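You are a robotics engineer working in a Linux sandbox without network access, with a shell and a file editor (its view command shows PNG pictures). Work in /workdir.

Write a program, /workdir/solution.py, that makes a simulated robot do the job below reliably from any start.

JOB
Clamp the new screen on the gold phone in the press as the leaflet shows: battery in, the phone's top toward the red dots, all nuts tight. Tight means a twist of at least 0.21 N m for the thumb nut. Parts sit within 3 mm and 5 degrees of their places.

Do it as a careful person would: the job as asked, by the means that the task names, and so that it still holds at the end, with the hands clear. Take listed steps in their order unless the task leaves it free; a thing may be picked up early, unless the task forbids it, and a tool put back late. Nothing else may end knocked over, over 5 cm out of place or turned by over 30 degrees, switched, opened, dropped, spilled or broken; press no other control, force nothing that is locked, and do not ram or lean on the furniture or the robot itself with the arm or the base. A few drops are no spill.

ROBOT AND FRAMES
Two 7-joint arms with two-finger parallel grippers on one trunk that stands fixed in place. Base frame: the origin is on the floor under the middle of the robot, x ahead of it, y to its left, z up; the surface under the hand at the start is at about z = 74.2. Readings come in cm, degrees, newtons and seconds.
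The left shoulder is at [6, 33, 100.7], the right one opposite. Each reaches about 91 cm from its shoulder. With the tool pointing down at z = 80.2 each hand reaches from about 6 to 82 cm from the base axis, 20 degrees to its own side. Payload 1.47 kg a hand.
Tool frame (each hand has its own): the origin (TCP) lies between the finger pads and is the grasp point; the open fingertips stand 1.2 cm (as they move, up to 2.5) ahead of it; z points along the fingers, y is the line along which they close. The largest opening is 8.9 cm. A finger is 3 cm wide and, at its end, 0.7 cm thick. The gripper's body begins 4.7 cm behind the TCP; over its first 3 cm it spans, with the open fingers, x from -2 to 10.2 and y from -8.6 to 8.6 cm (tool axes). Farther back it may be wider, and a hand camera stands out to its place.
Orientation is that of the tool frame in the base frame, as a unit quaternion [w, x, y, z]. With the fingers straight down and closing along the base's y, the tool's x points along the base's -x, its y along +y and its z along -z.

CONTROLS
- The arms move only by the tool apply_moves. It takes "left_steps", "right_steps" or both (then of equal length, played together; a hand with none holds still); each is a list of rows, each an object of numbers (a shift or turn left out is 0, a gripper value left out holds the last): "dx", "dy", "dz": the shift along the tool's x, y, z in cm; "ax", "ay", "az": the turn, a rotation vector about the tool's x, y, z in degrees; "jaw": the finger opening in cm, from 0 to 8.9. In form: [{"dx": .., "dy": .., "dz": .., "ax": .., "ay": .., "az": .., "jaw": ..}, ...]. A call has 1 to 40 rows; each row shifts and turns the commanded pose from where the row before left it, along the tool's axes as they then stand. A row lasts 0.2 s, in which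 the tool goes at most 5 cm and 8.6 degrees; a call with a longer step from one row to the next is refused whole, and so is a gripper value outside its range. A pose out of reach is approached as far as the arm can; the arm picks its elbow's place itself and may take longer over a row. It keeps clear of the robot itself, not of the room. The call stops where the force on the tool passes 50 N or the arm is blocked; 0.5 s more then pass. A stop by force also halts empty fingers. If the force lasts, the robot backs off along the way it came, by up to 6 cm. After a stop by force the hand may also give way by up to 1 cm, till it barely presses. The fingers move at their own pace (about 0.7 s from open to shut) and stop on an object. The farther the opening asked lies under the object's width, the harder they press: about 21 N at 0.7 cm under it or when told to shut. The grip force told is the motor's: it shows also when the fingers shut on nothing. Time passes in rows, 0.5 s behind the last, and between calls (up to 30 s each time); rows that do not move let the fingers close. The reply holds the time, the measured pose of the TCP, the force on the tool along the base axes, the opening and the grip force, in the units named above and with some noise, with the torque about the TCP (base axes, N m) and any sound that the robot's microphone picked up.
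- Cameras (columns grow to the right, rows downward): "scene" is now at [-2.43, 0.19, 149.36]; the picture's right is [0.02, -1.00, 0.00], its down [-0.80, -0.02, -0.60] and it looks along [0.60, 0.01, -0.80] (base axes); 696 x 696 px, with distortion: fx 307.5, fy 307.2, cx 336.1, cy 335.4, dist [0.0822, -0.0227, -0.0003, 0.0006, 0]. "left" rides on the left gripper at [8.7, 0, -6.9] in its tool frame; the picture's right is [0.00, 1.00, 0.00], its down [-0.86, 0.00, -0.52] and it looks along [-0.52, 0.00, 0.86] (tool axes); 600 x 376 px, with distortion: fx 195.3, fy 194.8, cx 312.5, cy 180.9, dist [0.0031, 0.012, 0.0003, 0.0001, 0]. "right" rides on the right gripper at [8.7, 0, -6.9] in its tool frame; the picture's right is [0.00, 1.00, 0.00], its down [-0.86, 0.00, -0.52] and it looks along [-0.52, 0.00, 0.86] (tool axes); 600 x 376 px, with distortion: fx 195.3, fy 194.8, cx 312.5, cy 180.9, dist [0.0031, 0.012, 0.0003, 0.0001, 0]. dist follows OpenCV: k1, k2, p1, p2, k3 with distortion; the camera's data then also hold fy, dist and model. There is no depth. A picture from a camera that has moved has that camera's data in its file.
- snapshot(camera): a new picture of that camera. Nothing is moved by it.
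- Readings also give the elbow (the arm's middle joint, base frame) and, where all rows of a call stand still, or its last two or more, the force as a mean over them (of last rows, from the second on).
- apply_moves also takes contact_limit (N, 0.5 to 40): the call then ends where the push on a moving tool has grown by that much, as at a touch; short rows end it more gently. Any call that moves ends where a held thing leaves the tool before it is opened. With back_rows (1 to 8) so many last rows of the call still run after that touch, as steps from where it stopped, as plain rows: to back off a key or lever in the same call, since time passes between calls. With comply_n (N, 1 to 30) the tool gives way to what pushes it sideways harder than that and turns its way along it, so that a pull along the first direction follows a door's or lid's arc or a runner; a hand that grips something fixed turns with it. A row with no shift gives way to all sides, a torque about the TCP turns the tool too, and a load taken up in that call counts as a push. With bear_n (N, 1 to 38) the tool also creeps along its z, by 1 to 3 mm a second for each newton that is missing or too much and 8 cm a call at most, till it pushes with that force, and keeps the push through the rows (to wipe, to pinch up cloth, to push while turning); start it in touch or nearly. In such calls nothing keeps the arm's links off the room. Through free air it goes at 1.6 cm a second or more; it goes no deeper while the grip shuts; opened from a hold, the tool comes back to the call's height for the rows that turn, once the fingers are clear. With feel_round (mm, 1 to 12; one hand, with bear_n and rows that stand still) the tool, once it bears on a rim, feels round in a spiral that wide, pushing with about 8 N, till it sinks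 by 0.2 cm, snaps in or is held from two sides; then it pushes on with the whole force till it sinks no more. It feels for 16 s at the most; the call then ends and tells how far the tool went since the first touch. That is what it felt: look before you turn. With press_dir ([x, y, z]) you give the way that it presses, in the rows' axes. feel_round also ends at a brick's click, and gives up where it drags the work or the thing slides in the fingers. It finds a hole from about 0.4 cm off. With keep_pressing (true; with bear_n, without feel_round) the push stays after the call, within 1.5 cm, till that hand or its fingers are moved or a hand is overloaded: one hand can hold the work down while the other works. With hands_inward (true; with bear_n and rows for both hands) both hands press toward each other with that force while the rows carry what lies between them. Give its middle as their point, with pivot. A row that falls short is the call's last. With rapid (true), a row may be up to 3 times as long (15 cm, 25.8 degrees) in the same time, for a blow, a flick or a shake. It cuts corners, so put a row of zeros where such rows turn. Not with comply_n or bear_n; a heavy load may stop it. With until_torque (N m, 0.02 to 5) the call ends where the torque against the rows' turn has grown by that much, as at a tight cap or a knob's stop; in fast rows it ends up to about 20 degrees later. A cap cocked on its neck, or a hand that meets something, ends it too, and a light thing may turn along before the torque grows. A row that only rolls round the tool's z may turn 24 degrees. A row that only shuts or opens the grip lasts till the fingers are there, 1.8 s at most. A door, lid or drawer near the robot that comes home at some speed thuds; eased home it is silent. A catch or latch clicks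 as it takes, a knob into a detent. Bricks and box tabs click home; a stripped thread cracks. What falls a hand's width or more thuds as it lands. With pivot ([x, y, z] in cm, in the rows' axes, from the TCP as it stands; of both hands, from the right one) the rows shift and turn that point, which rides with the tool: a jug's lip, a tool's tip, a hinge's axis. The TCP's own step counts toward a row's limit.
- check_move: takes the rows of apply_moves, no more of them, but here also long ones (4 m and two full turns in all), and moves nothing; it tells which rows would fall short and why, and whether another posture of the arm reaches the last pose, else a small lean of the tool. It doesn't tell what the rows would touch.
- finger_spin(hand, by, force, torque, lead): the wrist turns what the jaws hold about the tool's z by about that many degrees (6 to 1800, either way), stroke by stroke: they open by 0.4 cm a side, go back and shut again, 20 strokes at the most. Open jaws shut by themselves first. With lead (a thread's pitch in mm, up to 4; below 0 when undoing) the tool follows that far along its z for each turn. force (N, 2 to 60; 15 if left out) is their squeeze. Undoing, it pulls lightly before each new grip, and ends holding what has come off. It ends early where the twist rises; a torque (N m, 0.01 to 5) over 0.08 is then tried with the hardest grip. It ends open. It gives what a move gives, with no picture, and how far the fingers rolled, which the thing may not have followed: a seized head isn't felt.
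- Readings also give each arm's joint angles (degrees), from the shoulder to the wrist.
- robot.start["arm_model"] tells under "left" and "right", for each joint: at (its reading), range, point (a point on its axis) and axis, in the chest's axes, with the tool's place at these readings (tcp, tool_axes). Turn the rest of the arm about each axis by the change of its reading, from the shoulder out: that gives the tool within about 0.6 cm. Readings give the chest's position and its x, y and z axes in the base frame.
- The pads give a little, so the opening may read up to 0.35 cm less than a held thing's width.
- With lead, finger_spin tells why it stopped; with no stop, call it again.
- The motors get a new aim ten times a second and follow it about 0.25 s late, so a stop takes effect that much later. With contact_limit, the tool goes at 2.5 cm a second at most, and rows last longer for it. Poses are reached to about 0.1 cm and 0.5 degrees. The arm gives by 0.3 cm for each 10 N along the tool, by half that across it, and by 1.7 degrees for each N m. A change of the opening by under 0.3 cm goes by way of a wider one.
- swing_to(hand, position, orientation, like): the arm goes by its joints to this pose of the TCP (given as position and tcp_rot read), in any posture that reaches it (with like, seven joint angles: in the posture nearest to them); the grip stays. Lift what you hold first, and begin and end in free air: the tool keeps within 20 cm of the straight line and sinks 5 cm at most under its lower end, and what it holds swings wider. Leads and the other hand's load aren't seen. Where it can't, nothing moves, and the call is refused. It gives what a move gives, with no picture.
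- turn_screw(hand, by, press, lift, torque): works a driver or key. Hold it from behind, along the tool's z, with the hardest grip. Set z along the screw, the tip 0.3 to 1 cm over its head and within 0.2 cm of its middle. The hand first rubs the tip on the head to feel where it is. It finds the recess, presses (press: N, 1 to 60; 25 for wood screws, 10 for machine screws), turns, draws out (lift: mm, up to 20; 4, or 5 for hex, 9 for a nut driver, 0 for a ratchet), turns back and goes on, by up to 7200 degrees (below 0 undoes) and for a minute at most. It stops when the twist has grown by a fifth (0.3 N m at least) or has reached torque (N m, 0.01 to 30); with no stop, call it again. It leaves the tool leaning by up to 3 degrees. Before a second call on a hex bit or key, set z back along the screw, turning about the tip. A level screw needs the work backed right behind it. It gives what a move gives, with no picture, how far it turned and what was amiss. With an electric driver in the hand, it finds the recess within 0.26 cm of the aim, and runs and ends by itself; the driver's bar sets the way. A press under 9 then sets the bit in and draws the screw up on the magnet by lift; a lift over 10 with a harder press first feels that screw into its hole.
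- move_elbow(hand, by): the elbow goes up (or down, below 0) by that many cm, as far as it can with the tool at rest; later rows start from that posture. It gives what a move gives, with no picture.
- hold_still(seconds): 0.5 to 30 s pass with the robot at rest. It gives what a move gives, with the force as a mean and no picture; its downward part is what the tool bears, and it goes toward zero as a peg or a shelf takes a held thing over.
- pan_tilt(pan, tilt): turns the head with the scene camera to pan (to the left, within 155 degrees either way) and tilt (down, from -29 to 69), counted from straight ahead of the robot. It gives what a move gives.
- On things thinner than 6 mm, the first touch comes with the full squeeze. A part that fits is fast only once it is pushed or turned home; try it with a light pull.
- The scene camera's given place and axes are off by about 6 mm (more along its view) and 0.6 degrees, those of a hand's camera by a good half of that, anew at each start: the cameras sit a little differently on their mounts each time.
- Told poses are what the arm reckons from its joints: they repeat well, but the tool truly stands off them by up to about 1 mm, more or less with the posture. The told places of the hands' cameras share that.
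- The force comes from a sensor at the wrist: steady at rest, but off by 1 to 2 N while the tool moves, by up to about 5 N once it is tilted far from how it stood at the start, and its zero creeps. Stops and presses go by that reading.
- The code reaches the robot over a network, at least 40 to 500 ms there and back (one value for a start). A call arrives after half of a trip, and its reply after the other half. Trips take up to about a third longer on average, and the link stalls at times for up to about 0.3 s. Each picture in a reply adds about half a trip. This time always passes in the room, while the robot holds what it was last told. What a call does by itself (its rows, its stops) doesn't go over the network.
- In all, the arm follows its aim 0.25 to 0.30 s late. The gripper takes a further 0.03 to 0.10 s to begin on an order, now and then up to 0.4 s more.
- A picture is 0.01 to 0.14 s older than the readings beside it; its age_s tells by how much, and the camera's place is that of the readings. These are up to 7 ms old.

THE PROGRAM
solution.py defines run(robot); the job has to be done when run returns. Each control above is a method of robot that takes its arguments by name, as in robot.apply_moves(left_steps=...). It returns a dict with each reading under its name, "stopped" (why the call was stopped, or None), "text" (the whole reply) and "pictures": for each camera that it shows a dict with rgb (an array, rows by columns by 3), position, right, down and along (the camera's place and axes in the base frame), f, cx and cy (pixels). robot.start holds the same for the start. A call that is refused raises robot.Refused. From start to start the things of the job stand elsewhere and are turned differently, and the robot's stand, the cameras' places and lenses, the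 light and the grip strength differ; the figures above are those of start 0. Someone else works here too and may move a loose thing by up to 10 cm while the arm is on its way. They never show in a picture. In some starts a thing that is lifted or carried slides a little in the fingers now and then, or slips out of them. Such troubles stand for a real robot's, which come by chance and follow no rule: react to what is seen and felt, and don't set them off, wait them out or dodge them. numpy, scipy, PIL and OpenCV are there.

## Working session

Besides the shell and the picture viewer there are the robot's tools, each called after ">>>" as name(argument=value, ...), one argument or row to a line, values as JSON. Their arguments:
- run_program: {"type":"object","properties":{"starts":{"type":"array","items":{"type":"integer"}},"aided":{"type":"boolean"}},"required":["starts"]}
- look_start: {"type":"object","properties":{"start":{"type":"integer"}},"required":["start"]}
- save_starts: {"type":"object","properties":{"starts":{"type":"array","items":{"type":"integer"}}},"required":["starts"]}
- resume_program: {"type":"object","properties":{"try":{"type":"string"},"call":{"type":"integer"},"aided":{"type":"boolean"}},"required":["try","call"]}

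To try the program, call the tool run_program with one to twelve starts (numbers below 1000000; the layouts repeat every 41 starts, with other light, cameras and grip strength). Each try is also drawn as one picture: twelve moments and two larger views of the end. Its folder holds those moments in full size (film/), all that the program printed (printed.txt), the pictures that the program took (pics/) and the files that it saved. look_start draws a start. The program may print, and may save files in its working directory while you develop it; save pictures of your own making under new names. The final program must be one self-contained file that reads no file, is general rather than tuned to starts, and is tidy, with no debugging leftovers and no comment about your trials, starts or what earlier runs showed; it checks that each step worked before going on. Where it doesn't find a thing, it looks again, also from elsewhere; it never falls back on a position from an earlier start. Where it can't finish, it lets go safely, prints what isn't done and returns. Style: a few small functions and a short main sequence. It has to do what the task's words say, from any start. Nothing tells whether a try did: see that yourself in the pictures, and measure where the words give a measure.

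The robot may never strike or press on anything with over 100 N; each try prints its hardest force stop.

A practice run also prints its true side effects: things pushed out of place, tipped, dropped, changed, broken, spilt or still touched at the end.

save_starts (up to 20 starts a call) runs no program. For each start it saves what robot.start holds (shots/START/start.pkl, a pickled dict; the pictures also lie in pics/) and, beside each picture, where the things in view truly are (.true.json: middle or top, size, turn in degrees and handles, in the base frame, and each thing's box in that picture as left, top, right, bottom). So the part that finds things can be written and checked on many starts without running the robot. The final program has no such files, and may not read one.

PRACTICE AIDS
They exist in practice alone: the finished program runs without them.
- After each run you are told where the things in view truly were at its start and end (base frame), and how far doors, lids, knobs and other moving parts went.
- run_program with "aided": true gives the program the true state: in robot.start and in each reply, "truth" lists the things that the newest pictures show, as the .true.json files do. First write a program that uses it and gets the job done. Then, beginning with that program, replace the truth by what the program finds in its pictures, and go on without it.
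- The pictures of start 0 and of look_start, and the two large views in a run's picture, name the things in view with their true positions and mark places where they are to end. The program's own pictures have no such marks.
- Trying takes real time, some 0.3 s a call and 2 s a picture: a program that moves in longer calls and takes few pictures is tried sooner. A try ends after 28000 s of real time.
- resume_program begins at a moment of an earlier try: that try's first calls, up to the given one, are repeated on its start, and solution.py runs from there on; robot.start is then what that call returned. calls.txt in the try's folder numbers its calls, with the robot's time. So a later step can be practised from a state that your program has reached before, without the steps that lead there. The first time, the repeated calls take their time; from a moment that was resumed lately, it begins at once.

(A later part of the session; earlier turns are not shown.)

```bash
cd /workdir && cat src/c_vision.py src/d_arm.py
```

```text
# ---------------------------------------------------------------- seeing

class View:
    """A hand camera's picture with the camera's and the tool's pose, and the boxes that hide things in it."""

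    def __init__(self, picture, camera, tool, blinds, gains):
        self.picture, self.camera, self.tool, self.blinds = picture, camera, tool, list(blinds)
        self.rgb = (picture["rgb"] * gains).astype(np.float32)

    def project(self, points):
        p, local = self.picture, carry(inv(self.camera), points)
        x, y = np.clip(local[:, :2] / np.maximum(local[:, 2:], 0.1), -4, 4).T
        (k1, k2, p1, p2, k3), r2 = p["dist"], x * x + y * y
        scale = 1 + r2 * (k1 + r2 * (k2 + r2 * k3))
        return np.column_stack([p["f"] * (x * scale + 2 * p1 * x * y + p2 * (r2 + 2 * x * x)) + p["cx"],
                                p["fy"] * (y * scale + p1 * (r2 + 2 * y * y) + 2 * p2 * x * y) + p["cy"]])

    def colours(self, pixels):
        """The colours at a 2-D array of pixel places."""
        return cv2.remap(self.rgb, pixels.astype(np.float32), None, cv2.INTER_CUBIC, borderMode=cv2.BORDER_REPLICATE)

    def shows(self, points, blinds=()):
        pixels, size = self.project(points), np.array(self.rgb.shape[1::-1])
        inside = ((pixels > 4) & (pixels < size - 5)).all(1)
        return inside & ~screened(points, self.camera[:3, 3], [*self.blinds, *blinds])


def white_balance(rgb):
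    """Gains that make the bench, the largest pale surface in view, grey."""
    pixels = rgb[::4, ::4].reshape(-1, 3).astype(float)
    pale = pixels[(np.ptp(pixels, axis=1) < 0.3 * pixels.max(1)) & (pixels.min(1) > 70) & (pixels.max(1) < 245)]
    grey = np.median(pale, axis=0) if len(pale) else np.ones(3)
    return grey.mean() / grey


class Edges:
    """For each of a shape's edge points in view, the strongest edge of the picture within reach pixels of it."""

    def __init__(self, view, shape, pose, reach, blinds=()):
        points, normals = carry(pose, shape.edges[:, :3]), shape.edges[:, 3:5] @ pose[:3, :2].T
        facing = shape.edges[:, 7] != np.where(((points - view.camera[:3, 3]) * normals).sum(1) > 0, NEAR, FAR)
        pixels = view.project(points)
        along = view.project(points + 0.02 * np.cross(pose[:3, 2], normals)) - pixels
        across = along[:, ::-1] * [1, -1] / (norm(along, axis=1)[:, None] + 1e-9)
        across *= np.sign(((view.project(points + 0.02 * normals) - pixels) * across).sum(1))[:, None]
        steps = np.arange(-reach - 1, reach + 1.1, 0.25)
        profile = view.colours(pixels[:, None] + steps[:, None] * across[:, None])
        fall, mix = profile[:, :-8] - profile[:, 8:], shape.edges[:, 5].astype(int)
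        strength = np.where(mix[:, None] == ANY, norm(fall, axis=2) / 1.7,
                            (fall * MIXES[mix][:, None]).sum(2) * shape.edges[:, 6:7])
        best = strength.argmax(1)
        peak = np.clip(best, 1, strength.shape[1] - 2)
        before, top, after = (strength[np.arange(len(best)), peak + k] for k in (-1, 0, 1))
        shift = steps[peak + 4] + 0.125 * np.clip((before - after) / (before - 2 * top + after - 1e-9), -1, 1)
        shown = facing & view.shows(points, blinds)
        real = shown & (best == peak) & (top > 8)
        self.view, self.expected = view, max(shown.sum(), 0.6 * facing.sum())
        self.points, self.across = shape.edges[real, :3], across[real]
        self.pixels = pixels[real] + shift[real, None] * self.across

    def misses(self, pose):
        """How many pixels the shape's edges lie off those of the picture if it has this pose."""
        return ((self.view.project(carry(pose, self.points)) - self.pixels) * self.across).sum(1)


def soften(misses, scale):
    return scale * np.arctan(misses / scale)


def fit(views, shape, guess, spread, blinds=(), yaw=0.0, reaches=(4, 3, 2, 1.5)):
    """The pose near the guess that fits the edges best, and the share of the shape's edges that agree with it.

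    spread tells how far the guess may be off in x, y, z, yaw, pitch and roll, in its own axes turned by yaw."""
    def moved(change):
        return guess @ frame(yaw=yaw) @ frame(*change * spread) @ frame(yaw=-yaw)

    def misses(change):
        pose = moved(change)
        return np.concatenate([edges.misses(pose) for edges in found])

    change = np.zeros(6)
    for reach in reaches:
        found = [Edges(view, shape, moved(change), reach, blinds) for view in views]
        if len(misses(change)) < 12:
            return guess, 0.0
        change = least_squares(lambda c: np.r_[soften(misses(c), reach / 2), 0.6 * c], change, max_nfev=10).x
    return moved(change), (abs(misses(change)) < 0.8).sum() / sum(edges.expected for edges in found)


def best_fit(views, shape, guesses, spread, blinds=(), yaw=0.0):
    return max((fit(views, shape, guess, spread, blinds, yaw) for guess in guesses), key=lambda result: result[1])


def plausible(view, shape, pose):
    """The press plate has no marks but its outline, which other things share; its face has to be plain grey."""
    if shape is not PLATE:
        return True
    points = carry(pose, [(x, y, 0) for x in np.linspace(-5, 5, 7) for y in np.linspace(-2.2, 2.2, 4)])
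    colours = view.colours(view.project(points)[None])[0]
    return ((np.ptp(colours, axis=1) < 0.16 * colours.max(1)) & (colours.min(1) > 65)).mean() > 0.75


def match(view, shape, plane, span, yaws, cell):
    """Maps, over a patch of a plane, of how well the shape's marks show there, and at which yaw they do best."""
    rim = int((norm(shape.size[:2]) / 2 + 1.5) / cell)
    xs, ys = ((np.arange(-rim, round(2 * s / cell) + rim + 1) * cell - s) for s in span)
    grid = np.stack(np.meshgrid(xs, ys, [0.0], indexing="ij"), -1).reshape(-1, 3)
    top = view.colours(view.project(carry(plane, grid)).reshape(len(xs), len(ys), 2))
    rows, columns, contrasts = len(xs) - 2 * rim, len(ys) - 2 * rim, {}

    def contrast(mix, sign, step):
        if (mix, sign, step) not in contrasts:
            inner, outer = np.roll(top, step, (0, 1)), np.roll(top, (-step[0], -step[1]), (0, 1))
            fall = norm(inner - outer, axis=2) / 1.7 if mix == ANY else sign * (inner - outer) @ MIXES[mix]
            level = (inner + outer).mean(2) + 30
            contrasts[mix, sign, step] = np.clip(fall / level / FULL_CONTRAST[mix], -0.5, 1).astype(np.float32)
        return contrasts[mix, sign, step]

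    best, best_yaw = np.zeros((rows, columns), np.float32), np.zeros((rows, columns))
    for yaw in yaws:
        turn, score = frame(yaw=yaw)[:2, :2].T, np.ones_like(best)
        for mark in shape.marks:
            mark, total = mark[mark[:, 7] != NEAR], np.zeros_like(best)
            places = np.rint(mark[:, :2] @ turn / cell).astype(int) + rim
            steps = np.rint(mark[:, 3:5] @ turn * max(1.2, 0.2 / cell)).astype(int)
            for (i, j), step, (mix, sign) in zip(places, steps, mark[:, 5:7].astype(int)):
                total += contrast(mix, sign, tuple(step))[i:i + rows, j:j + columns]
            score *= np.maximum(total / len(mark), 0)
        best_yaw[score > best], best = yaw, np.maximum(best, score)
    return best ** (1 / len(shape.marks)), best_yaw


def detect(view, shape, plane, span, turn=180, cell=0.2, count=1):
    """The best places for the shape within span and turn of a pose, as (score, pose), the best first."""
    turn = min(turn, shape.period / 2)
    score, yaw = match(view, shape, plane, span, np.arange(-turn, turn + 1, 3), cell)
    found = []
    while len(found) < count and score.max() > 0.3:
        i, j = np.unravel_index(score.argmax(), score.shape)
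        found.append((float(score[i, j]), plane @ frame(i * cell - span[0], j * cell - span[1], 0, yaw[i, j])))
        cv2.circle(score, (int(j), int(i)), int(0.8 * shape.size[1] / cell), 0, -1)
    return found


# ---------------------------------------------------------------- the arms

DOWN = frame(roll=180)
OPEN = 8.9
STEP, TURN_STEP = 0.1, 0.573


class Trouble(Exception):
    """A step did not work."""


def tips(width):
    """How far the fingertips stand ahead of the TCP at this opening."""
    return np.sqrt(5.5 ** 2 - (width / 2 - 0.9) ** 2) - 2.99


@functools.cache
def hand_boxes(width):
    """The fingers, their links, the body, the wrist and, last, the camera, in the tool's frame."""
    tip, y = tips(width), width / 2
    fingers = [box((-1.5, 1.5), (side * y, side * (y + thick)), (tip - end, tip - start)) for side in (1, -1)
               for thick, start, end in ((0.7, 0, 0.9), (1.4, 0.9, 4), (3.2, 4, 6.5), (4.3, 6.5, 10))]
    return fingers + [box((-2.2, 2.2), (-5.2, 5.2), (-8, -4.7)), box((-5.5, 4), (-5.2, 5.2), (-18, -8)),
                      box((-7, 7), (-7, 7), (-32, -18)), box((2, 11.2), (-1.6, 1.6), (-11, -6.2))]


def hand_at(x, y, z, yaw=0.0, tilt=0.0):
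    """A tool pose with the fingers down, leaning by tilt toward the camera's side, which lies at yaw."""
    return frame(x, y, z, yaw, -tilt) @ DOWN


def raised(pose, by):
    return frame(z=by) @ pose


HOMES = {1: hand_at(-2, 33, 26), -1: hand_at(-22, -40, 27)}


class Arm:
    """One arm with its camera. Poses are counted from origin, which is the press as this arm reckons it;
    until that is found, it is a place on the bench straight ahead."""

    def __init__(self, robot, side):
        self.robot, self.side, self.sign = robot, side, 1 if side == "left" else -1
        self.origin, self.mount_error, self.gains = frame(60, 0, 75.4), np.eye(4), np.ones(3)
        self.home, self.grip = HOMES[self.sign], None
        model = robot.start["arm_model"][side]
        chest = pose_of(np.transpose(robot.start["chest axes"]), robot.start["chest position"])
        self.points, self.axes = carry(chest, model["point"]), model["axis"] @ chest[:3, :3].T
        self.rest, self.limits = np.array(model["at"]), np.array(model["range"])
        self.rest_tool = chest @ pose_of(np.transpose(model["tool_axes"]), model["tcp"])
        self.read(robot.start)
        self.told_aim = self.told

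    def read(self, reply):
        turn = Rotation.from_quat(np.roll(reply[self.side + "_tcp_rot"], -1))
        self.told = pose_of(turn.as_matrix(), reply[self.side + "_position"])
        self.width, self.joints = reply[self.side + "_grip_width"], np.array(reply[self.side + "_joint angles"])
        self.reply = reply

    @property
    def pose(self):
        return inv(self.origin) @ self.told

    @property
    def aim(self):
        return inv(self.origin) @ self.told_aim

    @property
    def shoulder(self):
        return carry(inv(self.origin), self.points[0])

    def bearing(self, pose):
        """The direction from the shoulder to a pose."""
        x, y, _ = pose[:3, 3] - self.shoulder
        return np.degrees(np.arctan2(y, x))

    def forward(self, angles):
        """The tool's pose in the base frame, and a point and the direction of each joint's axis."""
        pose, points, axes = np.eye(4), [], []
        for point, axis, angle in zip(self.points, self.axes, np.radians(angles - self.rest)):
            points.append(carry(pose, point))
            axes.append(pose[:3, :3] @ axis)
            turn = np.eye(4)
            turn[:3, :3] = cv2.Rodrigues(axis * angle)[0]
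            turn[:3, 3] = point - turn[:3, :3] @ point
            pose = pose @ turn
        return pose @ self.rest_tool, np.array(points), np.array(axes)

    def at_ease(self, angles, slack):
        """Whether the joints have some way to spare and the elbow, where it leans back, keeps off the side wall."""
        spare = np.minimum(angles - self.limits[:, 0], self.limits[:, 1] - angles)
        leaning = -24 * np.sin(np.radians(angles[1] + 2 * slack))
        return ((spare > np.array([10, 10, 10, 2, 10, 10, 20]) * (1 - slack / 2)).all() and angles[3] > 38 - 10 * slack
                and leaning < max(2, 40.5 - self.shoulder[1]))

    def posture(self, pose, slack=0.0):
        """The joint angles that reach the pose with the elbow up, away from the other hand's home; else None.
        A slack of up to 1 lets the arm go nearer to its limits."""
        if apart(pose, HOMES[-self.sign]) < 20 - 3 * slack:
            return None
        goal, bearing, free = self.origin @ pose, self.bearing(pose), [0, 1, 3, 4, 5, 6]
        angles = np.array([-self.sign * bearing, 30, 0, 95, 0, 55, self.sign * wrap(yaw_of(pose) - bearing)])
        for _ in range(25):
            tool, points, axes = self.forward(angles)
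            error = np.r_[goal[:3, 3] - tool[:3, 3], 30 * cv2.Rodrigues(goal[:3, :3] @ tool[:3, :3].T)[0].ravel()]
            if abs(error).max() < 0.05:
                return angles if self.at_ease(angles, slack) else None
            slopes = np.c_[np.cross(axes, tool[:3, 3] - points), 30 * axes].T[:, free]
            change = np.linalg.solve(slopes.T @ slopes + np.eye(6), slopes.T @ error)
            angles[free] += np.degrees(change) / max(1, abs(change).max() / 0.5)
        return None

    def call(self, control, **arguments):
        """Runs one of the robot's controls and tells why it was stopped, if it was."""
        try:
            self.read(getattr(self.robot, control)(**arguments))
        except self.robot.Refused as refusal:
            raise Trouble(f"{control} was refused: {refusal}") from refusal
        if self.reply["stopped"] or control != "apply_moves" or "bear_n" in arguments:
            self.told_aim = self.told
        return self.reply["stopped"]

    def play(self, rows, **limits):
        return self.call("apply_moves", **{self.side + "_steps": rows}, **limits)

    def glide(self, poses, **limits):
        """Goes through the poses, one row each; tells why it was stopped, if it was."""
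        for first in range(0, len(poses), 40):
            rows = []
            for pose in poses[first:first + 40]:
                step = inv(self.aim) @ pose
                row = np.round([*step[:3, 3], *turn_of(step)], 2)
                rows.append(dict(zip(("dx", "dy", "dz", "ax", "ay", "az"), row.tolist())))
                self.told_aim = self.told_aim @ pose_of(rotation_by(row[3:]), row[:3])
            if self.play(rows, **limits):
                return self.reply["stopped"]
        return None

    def between(self, start, end, step=2.5):
        """Poses along a straight line; the hand turns the way that keeps the wrist off its stop."""
        yaws = [self.bearing(p) + wrap(yaw_of(p) - self.bearing(p)) for p in (start, end)]
        leans = [turn_of(frame(yaw=-yaw) @ p @ DOWN) for yaw, p in zip(yaws, (start, end))]
        turn = abs(yaws[1] - yaws[0]) + norm(leans[1] - leans[0])
        count = int(max(norm(end[:3, 3] - start[:3, 3]) / step - 0.01, turn / 8)) + 1
        return [frame(*place, yaw) @ pose_of(rotation_by(lean), 0) @ DOWN for place, yaw, lean in zip(
            *(np.linspace(*ends, count + 1)[1:] for ends in ((start[:3, 3], end[:3, 3]), yaws, leans)))]

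    def move(self, pose, step=1.0):
        if self.glide(self.between(self.aim, pose, step)):
            raise Trouble(self.reply["stopped"])

    def align(self, pose, exactly=True):
        """Goes as near to the pose as the steps allow in which the arm takes its aim."""
        for _ in range(3 if exactly else 1):
            shift = np.round((pose - self.pose)[:3, 3] / STEP * 0.92) * STEP
            turn = np.round(turn_of(pose @ inv(self.pose)) / TURN_STEP * 0.8) * TURN_STEP
            if not shift[:2].any() and not turn.any() and abs(shift[2]) < 0.15:
                return
            self.move(pose_of(rotation_by(turn) @ self.aim[:3, :3], self.aim[:3, 3] + shift))

    def lower(self, *stages, limit=3):
        """Sinks straight down to each (height of the TCP, row length) in turn; tells whether it touched something."""
        poses = [self.aim]
        for height, step in stages:
            if height < poses[-1][2, 3]:
                poses += self.between(poses[-1], raised(poses[-1], height - poses[-1][2, 3]), step)
        return bool(self.glide(poses[1:], contact_limit=limit))

    def bear(self, rows, **options):
        """Plays the rows while pushing lightly straight down."""
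        self.play(rows, bear_n=5, press_dir=(-self.pose[2, :3]).round(3).tolist(), **options)

    def swing(self, pose):
        angles, goal = self.posture(pose), self.origin @ pose
        if angles is None:
            raise Trouble(f"the {self.side} arm cannot reach a place")
        self.call("swing_to", hand=self.side, position=goal[:3, 3].tolist(), like=angles.tolist(),
                  orientation=np.roll(Rotation.from_matrix(goal[:3, :3]).as_quat(), 1).tolist())

    def jaw(self, width):
        self.play([{"jaw": float(np.clip(width, 0, OPEN))}, {}])

    @property
    def loaded(self):
        return self.reply[self.side + "_grasp_force"] > 4 and self.width > 0.2

    def look(self):
        picture = self.robot.snapshot(camera=self.side)["pictures"][self.side]
        camera = pose_of(np.column_stack([picture[axis] for axis in ("right", "down", "along")]), picture["position"])
        hand = carry_boxes(self.pose, hand_boxes(round(self.width, 1))[:-1])
        return View(picture, inv(self.origin) @ camera @ self.mount_error, self.pose, hand, self.gains)
```

```bash
cd /workdir && cat src/e_bench.py src/f_plan.py
```

```text
# ---------------------------------------------------------------- getting about the bench

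class Thing:
    """A part on the bench. Merit tells how surely it was seen, and is 0 while it has to be looked for;
    berth is where it lay at first; misses are the tool poses from which it could not be taken."""

    def __init__(self, shape, pose, merit=1.0):
        self.shape, self.pose, self.merit, self.berth, self.misses = shape, pose, merit, level(pose), []

    @property
    def boxes(self):
        return self.shape.boxes(self.pose)


class Bench:
    """The arms, the parts that lie loose and those that are in the press."""

    def __init__(self, robot):
        self.left, self.right = self.arms = Arm(robot, "left"), Arm(robot, "right")
        self.loose, self.placed = [], []

    @property
    def busy(self):
        """The arm that is at work; the other one waits at its home."""
        return max(self.arms, key=lambda arm: apart(arm.pose, arm.home))

    def boxes(self, *but):
        """All that is known to be in the way, but for these things; the table comes first."""
        things = [thing for thing in self.placed + self.loose if thing.merit and thing not in but]
        return np.array(ROOM + PRESS_PARTS + [b for thing in things for b in thing.boxes])


def route(arm, start, goal, body, obstacles, slack=0.0):
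    """The lowest way over to the goal on which the body, given in the tool's frame, stays clear; empty if none."""
    def clearance(pose):
        return gap(carry_boxes(pose, body), obstacles)

    def at_height(pose, height):
        return raised(pose, max(0.0, height - pose[2, 3]))

    needed = min(0.3, clearance(start), clearance(goal)) - 0.1
    nearer = [frame(-10) @ start, frame(-10) @ goal]
    for height, corners in itertools.product((4, 6, 8, 9.5, 11, 14, 18, 22, 27), ([], nearer[:1], nearer[1:], nearer)):
        stops = [at_height(pose, height) for pose in (start, *corners, goal)]
        across = [pose for a, b in zip(stops, stops[1:]) for pose in arm.between(a, b)]
        up, down = arm.between(start, stops[0]), arm.between(stops[-1], goal)
        least = min(0.8, clearance(stops[0]), clearance(stops[-1])) - 0.05
        if (least > 0.3 and all(clearance(pose) > least for pose in across)
                and all(clearance(pose) > needed for pose in up + down)
                and all(arm.posture(pose, slack) is not None for pose in [stops[0], *across])):
            return up + across + down
    return []


def travel(bench, arm, goal, thing=None, load=()):
    """Takes the hand, and the thing in it whose boxes are load, to the goal; the other hand makes room."""
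    for other in bench.arms:
        if other is not arm and goal is not arm.home and apart(other.pose, other.home) > 2:
            travel(bench, other, other.home)
    body, obstacles = [*hand_boxes(round(arm.width, 1)), *load], bench.boxes(thing)
    for slack, stops in itertools.product((0.5, 1.2), ([arm.aim, goal], [arm.aim, arm.home, goal])):
        legs = [route(arm, a, b, body, obstacles, slack) for a, b in zip(stops, stops[1:])]
        if all(legs):
            break
    else:
        raise Trouble(f"no free way for the {arm.side} hand")
    if arm.glide(sum(legs, [])):
        raise Trouble(arm.reply["stopped"])
    if norm((arm.pose - goal)[:3, 3]) > 0.6:
        raise Trouble(f"the {arm.side} hand fell short")


# ---------------------------------------------------------------- finding the press and the parts

def find_press(bench):
    """Makes the press, as seen from afar, the origin of both arms."""
    for arm in bench.arms:
        arm.swing(arm.home)
        arm.gains = white_balance(arm.look().picture["rgb"])
    for arm, y in itertools.product(bench.arms, (10, -4)):
        arm.swing(hand_at(-2, y * arm.sign, 26, 0, 20))
        view = arm.look()
        for _, pose in detect(view, PRESS, frame(y=5), (18, 26), count=3):
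            pose, quality = fit([view], PRESS, pose, (1, 1, 0.3, 3, 0.01, 0.01))
            if quality > 0.5:
                bench.left.origin = bench.right.origin = arm.origin @ level(pose)
                return
        arm.swing(arm.home)
    raise Trouble("the press was not found")


def solve_mount(arm, sightings, press, z_spread):
    """Fits the camera's mount error and the press's pose to the press's edges in several views."""
    cameras = [edges.view.camera for edges in sightings]

    def misses(x):
        for edges, camera in zip(sightings, cameras):
            edges.view.camera = camera @ frame(*x[:6])
        pixels = np.concatenate([edges.misses(press @ frame(*x[6:])) for edges in sightings])
        return np.r_[soften(pixels, scale), x[8] / z_spread, 0.5 * x]

    x = np.zeros(10)
    for scale in (50, 1):
        x = least_squares(misses, x).x
    if np.median(abs(misses(x))) > 0.5:
        raise Trouble(f"the {arm.side} camera could not be set by the press")
    arm.mount_error, shift = arm.mount_error @ frame(*x[:6]), press @ frame(*x[6:])
    arm.origin = arm.origin @ shift
    for edges in sightings:
        edges.view.camera = inv(shift) @ edges.view.camera


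def calibrate(bench, arm):
    """Looks at the press from several sides and touches its plate, so that hand and camera agree on where it is."""
    sightings, bearing = [], arm.bearing(np.eye(4))
    x, y = carry(frame(yaw=bearing), (-5, 0, 0))[:2]
    for z, turn, tilt in ((24, 0, 20), (14, -110, 0), (14, -40, 0), (14, 40, 0), (14, 110, 0)):
        travel(bench, arm, hand_at(x, y, z, bearing + turn, tilt))
        view = arm.look()
        for _, pose in detect(view, PRESS, np.eye(4), (2.5, 2.5), 6, 0.15):
            pose, quality = fit([view], PRESS, pose, (0.5, 0.5, 0.7, 2, 0.7, 0.7), PRESS_PARTS[2:], reaches=(6, 4, 3, 2))
            if quality > 0.4:
                sightings.append(Edges(view, PRESS, pose, 1.5, PRESS_PARTS[2:]))
    if len(sightings) < 4:
        raise Trouble(f"the {arm.side} camera does not see the press")
    solve_mount(arm, sightings, np.eye(4), 0.1)
    arm.jaw(0)
    travel(bench, arm, hand_at(-7.2, 4.6 * arm.sign, tips(0) + 2))
    if not arm.lower((tips(0) + 0.8, 0.4), (tips(0) - 1, 0.1)):
        raise Trouble("the press's plate was not felt")
    solve_mount(arm, sightings, frame(z=arm.pose[2, 3] - tips(0)), 0.001)
    arm.move(raised(arm.aim, 9), 2.5)
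    arm.jaw(OPEN)


def column(shape, pose):
    """A thing's boxes drawn up into the air over it."""
    boxes = carry_boxes(frame(z=1.5), shape.boxes(pose))
    boxes[:, 3, 2] += 1.5
    return boxes


def spot(view, shape):
    """The things of a shape that the view shows lying flat on the bench or, the flat ones, on their board."""
    eye, things, fixed = view.camera[:3, 3], [], ROOM + PRESS_PARTS[:2]
    plane = frame(eye[0], eye[1], shape.height + (TRAY if shape in FLATS else (MAT + TABLE) / 2))
    for score, pose in detect(view, shape, plane, (27, 27), count=12 if shape is PLATE else NEEDED[shape] + 4):
        pose, quality = fit([view], shape, pose, (0.5, 0.5, 0.1, 3, 0.01, 0.01), fixed, reaches=(2, 1.5))
        beside_press = abs(pose[0, 3]) > 9.3 or abs(pose[1, 3]) > 6.5
        if quality > 0.55 and beside_press and plausible(view, shape, pose) and gap(column(shape, pose), fixed) > -0.7:
            things.append(Thing(shape, pose, score * quality * (30 / norm(pose[:3, 3] - eye)) ** 0.3))
    return things


def look_over(bench, x, y, z, tilt):
    """A view from about this place, by the nearer of the hands that get there."""
    arms = sorted(bench.arms, key=lambda arm: apart(arm.pose, frame(x, y)))
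    for shift, arm in itertools.product((0, 4, -4, 8, -8, 12, -12, 16, -16), arms):
        pose = hand_at(x + shift, y, z, 0, tilt)
        if arm.posture(pose) is not None and route(arm, pose, arm.home, hand_boxes(OPEN), bench.boxes()):
            if arm.width < OPEN - 1:
                arm.move(raised(arm.aim, np.clip(10 - arm.aim[2, 3], 0, 10)), 2.5)
                arm.jaw(OPEN)
            travel(bench, arm, pose)
            return arm.look()
    raise Trouble("no hand gets to a place to look from")


def survey(bench):
    """Looks over the whole bench for the loose things; of sightings that overlap, the surest counts."""
    seen = []
    for x, y in ((0, -16), (12, -32), (-4, -36), (-22, -34), (-22, -12), (-22, 6), (0, 4), (-4, 24)):
        view = look_over(bench, x, y, 22, 35 if x > 10 else 25)
        seen += [thing for shape in NEEDED for thing in spot(view, shape)]
    for thing in sorted(seen, key=lambda thing: -thing.merit):
        if (sum(other.shape is thing.shape for other in bench.loose) < NEEDED[thing.shape]
                and all(gap(column(thing.shape, thing.pose), column(other.shape, other.pose)) > -0.7 for other in bench.loose)):
            bench.loose.append(thing)


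def locate(bench, views, thing, x, y):
    """The thing's pose and its quality as two views show it round this place, at whatever height and lean."""
    shape, blinds = thing.shape, bench.boxes(thing)
    twins = [other.pose for other in bench.loose + bench.placed if other.shape is shape and other is not thing]

    def fresh(pose):
        return all(norm(pose[:3, 3] - twin[:3, 3]) > 0.8 for twin in twins) and plausible(views[0], shape, pose)

    found = [fit(views, shape, pose, (0.5, 0.5, 0.8, 4, 8, 8), blinds, reaches=(6, 4, 3, 2))
             for view, height in itertools.product(views, (-1.2, 0.3, 1.8, 3.3, 4.8, 6.3))
             for _, pose in detect(view, shape, frame(x, y, height + shape.height), (14, 14), count=len(twins) + 3)]
    found = sorted((result for result in found if fresh(result[0])), key=lambda result: -result[1])
    leans = [frame(pitch=pitch, roll=roll) for pitch in (0, -12, 12) for roll in (0, -15, 15)]
    found = [best_fit(views, shape, [pose @ lean for lean in leans], (0.5, 0.5, 0.5, 4, 6, 6), blinds) for pose, _ in found[:4]]
    return max((result for result in found if fresh(result[0])), key=lambda result: result[1], default=(thing.pose, 0.0))


def look_for(bench, thing):
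    """Finds the thing anew: first round the place where it was last, then all over the bench."""
    places = sorted(itertools.product((-22, 0, 20), (-32, -11, 10, 30)), key=lambda place: apart(frame(*place), thing.pose))
    for x, y in [thing.pose[:2, 3], *places]:
        views = [look_over(bench, x - 4, np.clip(y, -31, 30) + aside, 15, 20) for aside in (-5, 5)]
        pose, quality = locate(bench, views, thing, x, y)
        if quality > 0.6:
            thing.pose, thing.merit = pose, quality
            return
    raise Trouble(f"the {thing.shape.name} is not to be seen")
# ---------------------------------------------------------------- choosing a grip

# For each shape: (direction of the tool's x, place on the part, width, depth of the fingertips, cost).
HOLDS = {STOP: [(0, 0, 0, 2.4, 1.5, 0), (90, 0, 0.3, 7.4, 1.5, 1)],
         **{shape: [(0, x, 0, 5.84, depth, abs(x)) for x in (0, 1, -1, 3, -3, 4.5, -4.5)]
            for shape, depth in ((PAD, 0.7), (PHONE, 0.75), (SCREEN, 0.6), (PLATE, 0.9))},
         BATTERY: [(0, x, 0, 3.35, 0.6, abs(x)) for x in (0, 1.5, -1.5, 3, -3)],
         BAR: [(0, x, 0, 2.0, 0.95, abs(x) / 1.5) for x in (0, 1.5, -1.5, 3.5, -3.5)],
         BUFFER: [(yaw, 0, 0, 1.9, 0.8, 0) for yaw in range(0, 180, 15)],
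         NUT: [(yaw, 0, 0, 2.76, 1.15, 0) for yaw in range(0, 180, 15)]}
# (tilt of the hand, how far the pads' middle lies beside the part)
LEANS = [(0, 0), (0, 0.9), (0, -0.9), (8, 0.5), (16, 0.9), (24, 0.9), (32, 0.9), (40, 0.9), (48, 0.9),
         (-10, -0.6), (-20, -0.9), (-30, -0.9)]
HOVER, FIRST_TURN = 5.0, 200


class Grip:
    """A way to hold a part. The fingers come at the pose start, opened by room to each side, and hold it at pose,
    both in the part's frame; a bar that they meet askew swings round between them."""

    def __init__(self, hold, side, lean, room, skew):
        (yaw, x, y, self.width, self.depth, cost), (self.tilt, aside) = hold, lean
        height = (1.5 - abs(aside)) * abs(np.sin(np.radians(self.tilt))) - self.depth
        self.yaw, self.centred = yaw + side, not (self.tilt or aside)
        self.pose = hand_at(x, y, height, self.yaw, self.tilt) @ frame(aside, 0, -tips(self.width))
        self.start = frame(x, y, yaw=skew) @ frame(-x, -y) @ self.pose
        self.opening = min(OPEN, self.width + 2 * room + abs(skew) / 11)
        self.cost = cost + abs(self.tilt) / 10 + (self.tilt < 0) + 1.2 * abs(aside) + 3 * (0.8 - room) + abs(skew) / 7


@functools.cache
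def grips_for(shape):
    skews = (0, 22, -22, 45, -45) if shape is BAR else (0,)
    return [Grip(*choice) for choice in itertools.product(HOLDS[shape], (0, 180), LEANS, (0.8, 0.35), skews)]


def awkwardness(arm, tool):
    """How far the wrist is turned from its middle, as a cost."""
    return (wrap(yaw_of(tool) - arm.bearing(tool) / 2) / 110) ** 2


def workable(arm, shape, grip, tool, opening, obstacles, margin=0.12):
    """Whether the hand can come straight down to the tool pose, shut on a part there, and take that away.
    The less the margin, the more the arm may stretch."""
    states, slack = [(0, opening), (0, grip.width), (HOVER / 2, opening), (HOVER, opening)], 0.6 * (margin < 0)
    body = hand_boxes(opening) + shape.boxes(inv(grip.pose))
    return (all(gap(carry_boxes(raised(tool, height), hand_boxes(jaw)), obstacles) > margin for height, jaw in states)
            and all(arm.posture(raised(tool, height), slack) is not None for height in (0, HOVER))
            and route(arm, raised(tool, 2), arm.home, body, obstacles, slack))


def ways_to_take(bench, thing, pose, grips, margin=0.12):
    """The arms and grips that can take the thing at this pose, the best first."""
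    def cost(way):
        arm, tool = way[0], pose @ way[1].start
        missed = sum(apart(tool, miss) < 1.3 and abs(wrap(yaw_of(tool) - yaw_of(miss), 180)) < 25 for miss in thing.misses)
        return way[1].cost + awkwardness(arm, tool) + 0.3 * (arm.sign * (pose[1, 3] + 4) < 0) + 2.5 * missed

    obstacles = bench.boxes(thing)
    as_it_lies = min(0.0, gap(thing.shape.boxes(pose), obstacles)) - 0.01
    for arm, grip in sorted(itertools.product(bench.arms, grips), key=cost):
        if (gap(thing.shape.boxes(pose @ grip.start @ inv(grip.pose)), obstacles) > as_it_lies
                and workable(arm, thing.shape, grip, pose @ grip.start, grip.opening, obstacles, margin)):
            yield arm, grip


def best_turn(bench, arm, thing, grip, seat):
    """The seat, turned to the likeness of it that suits the hand best; None if none suits it."""
    obstacles = bench.boxes(thing, *(other for other in bench.placed if other.shape in FLATS))
    lead = frame(yaw=-FIRST_TURN / 2 * (thing.shape is NUT))
    turned = sorted((seat @ frame(yaw=yaw) for yaw in range(0, 360, thing.shape.period or 15)),
                    key=lambda pose: awkwardness(arm, pose @ lead @ grip.pose))
    return next((pose for pose in turned
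                 if workable(arm, thing.shape, grip, pose @ grip.pose, grip.width + 0.8, obstacles)), None)


def direct_way(bench, thing, pose, seat):
    """The arm, grip and seat's pose with which the thing goes from this pose to its seat, or None."""
    grips = [grip for grip in grips_for(thing.shape)
             if grip.centred or thing.shape is not NUT and abs(grip.tilt) <= 16]
    for arm, grip in itertools.islice(ways_to_take(bench, thing, pose, grips), 24):
        goal = best_turn(bench, arm, thing, grip, seat)
        if goal is not None:
            return arm, grip, goal
    return None


def free_spots(bench, thing):
    """Places on the bench where the thing can be put down to be gripped anew, the handiest first."""
    obstacles, reach = bench.boxes(thing), thing.shape.size[0] / 2 + 1
    spots = [frame(x, y, (TABLE + MAT) / 2 + thing.shape.height) for x in range(-26, 15, 4) for y in range(-35, 18, 4)
             if x < -20 or y < 0]
    room = [gap([box((-reach, reach), (-reach, reach), (0, 9), frame(*spot[:2, 3], -1))], obstacles[1:]) for spot in spots]
    ranks = sorted(range(len(spots)), key=lambda i: apart(spots[i], frame(-8, -10)) / 12 - room[i])
    return [spots[i] for i in ranks if room[i] > 0]


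def ways_to_park(bench, arm, thing, grip):
    """Poses at which this grip can put the thing down; a flat one goes back onto the ribs of its board."""
    goals = [thing.berth, thing.berth @ frame(yaw=180)] * (thing.shape in FLATS)
    goals += [spot @ frame(yaw=arm.bearing(spot) + yaw - grip.yaw)
              for spot in free_spots(bench, thing) for yaw in (0, 45, -45, 90, -90)]
    obstacles = bench.boxes(thing)
    return (goal for goal in goals if workable(arm, thing.shape, grip, goal @ grip.pose, grip.width + 0.8, obstacles))


def plan(bench, thing, seat):
    """An arm, a grip, a goal and whether that is the seat; if not, it is a spot from which the seat can be reached."""
    pose = settled(thing.pose)
    way = direct_way(bench, thing, pose, seat)
    if way:
        return *way, True
    for margin in (0.12, -0.3, -0.7):
        for arm, grip in itertools.islice(ways_to_take(bench, thing, pose, grips_for(thing.shape), margin), 6):
            for goal in itertools.islice(ways_to_park(bench, arm, thing, grip), 20):
                if direct_way(bench, thing, goal, seat):
                    return arm, grip, goal, False
    raise Trouble(f"no grip reaches the {thing.shape.name}")
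```

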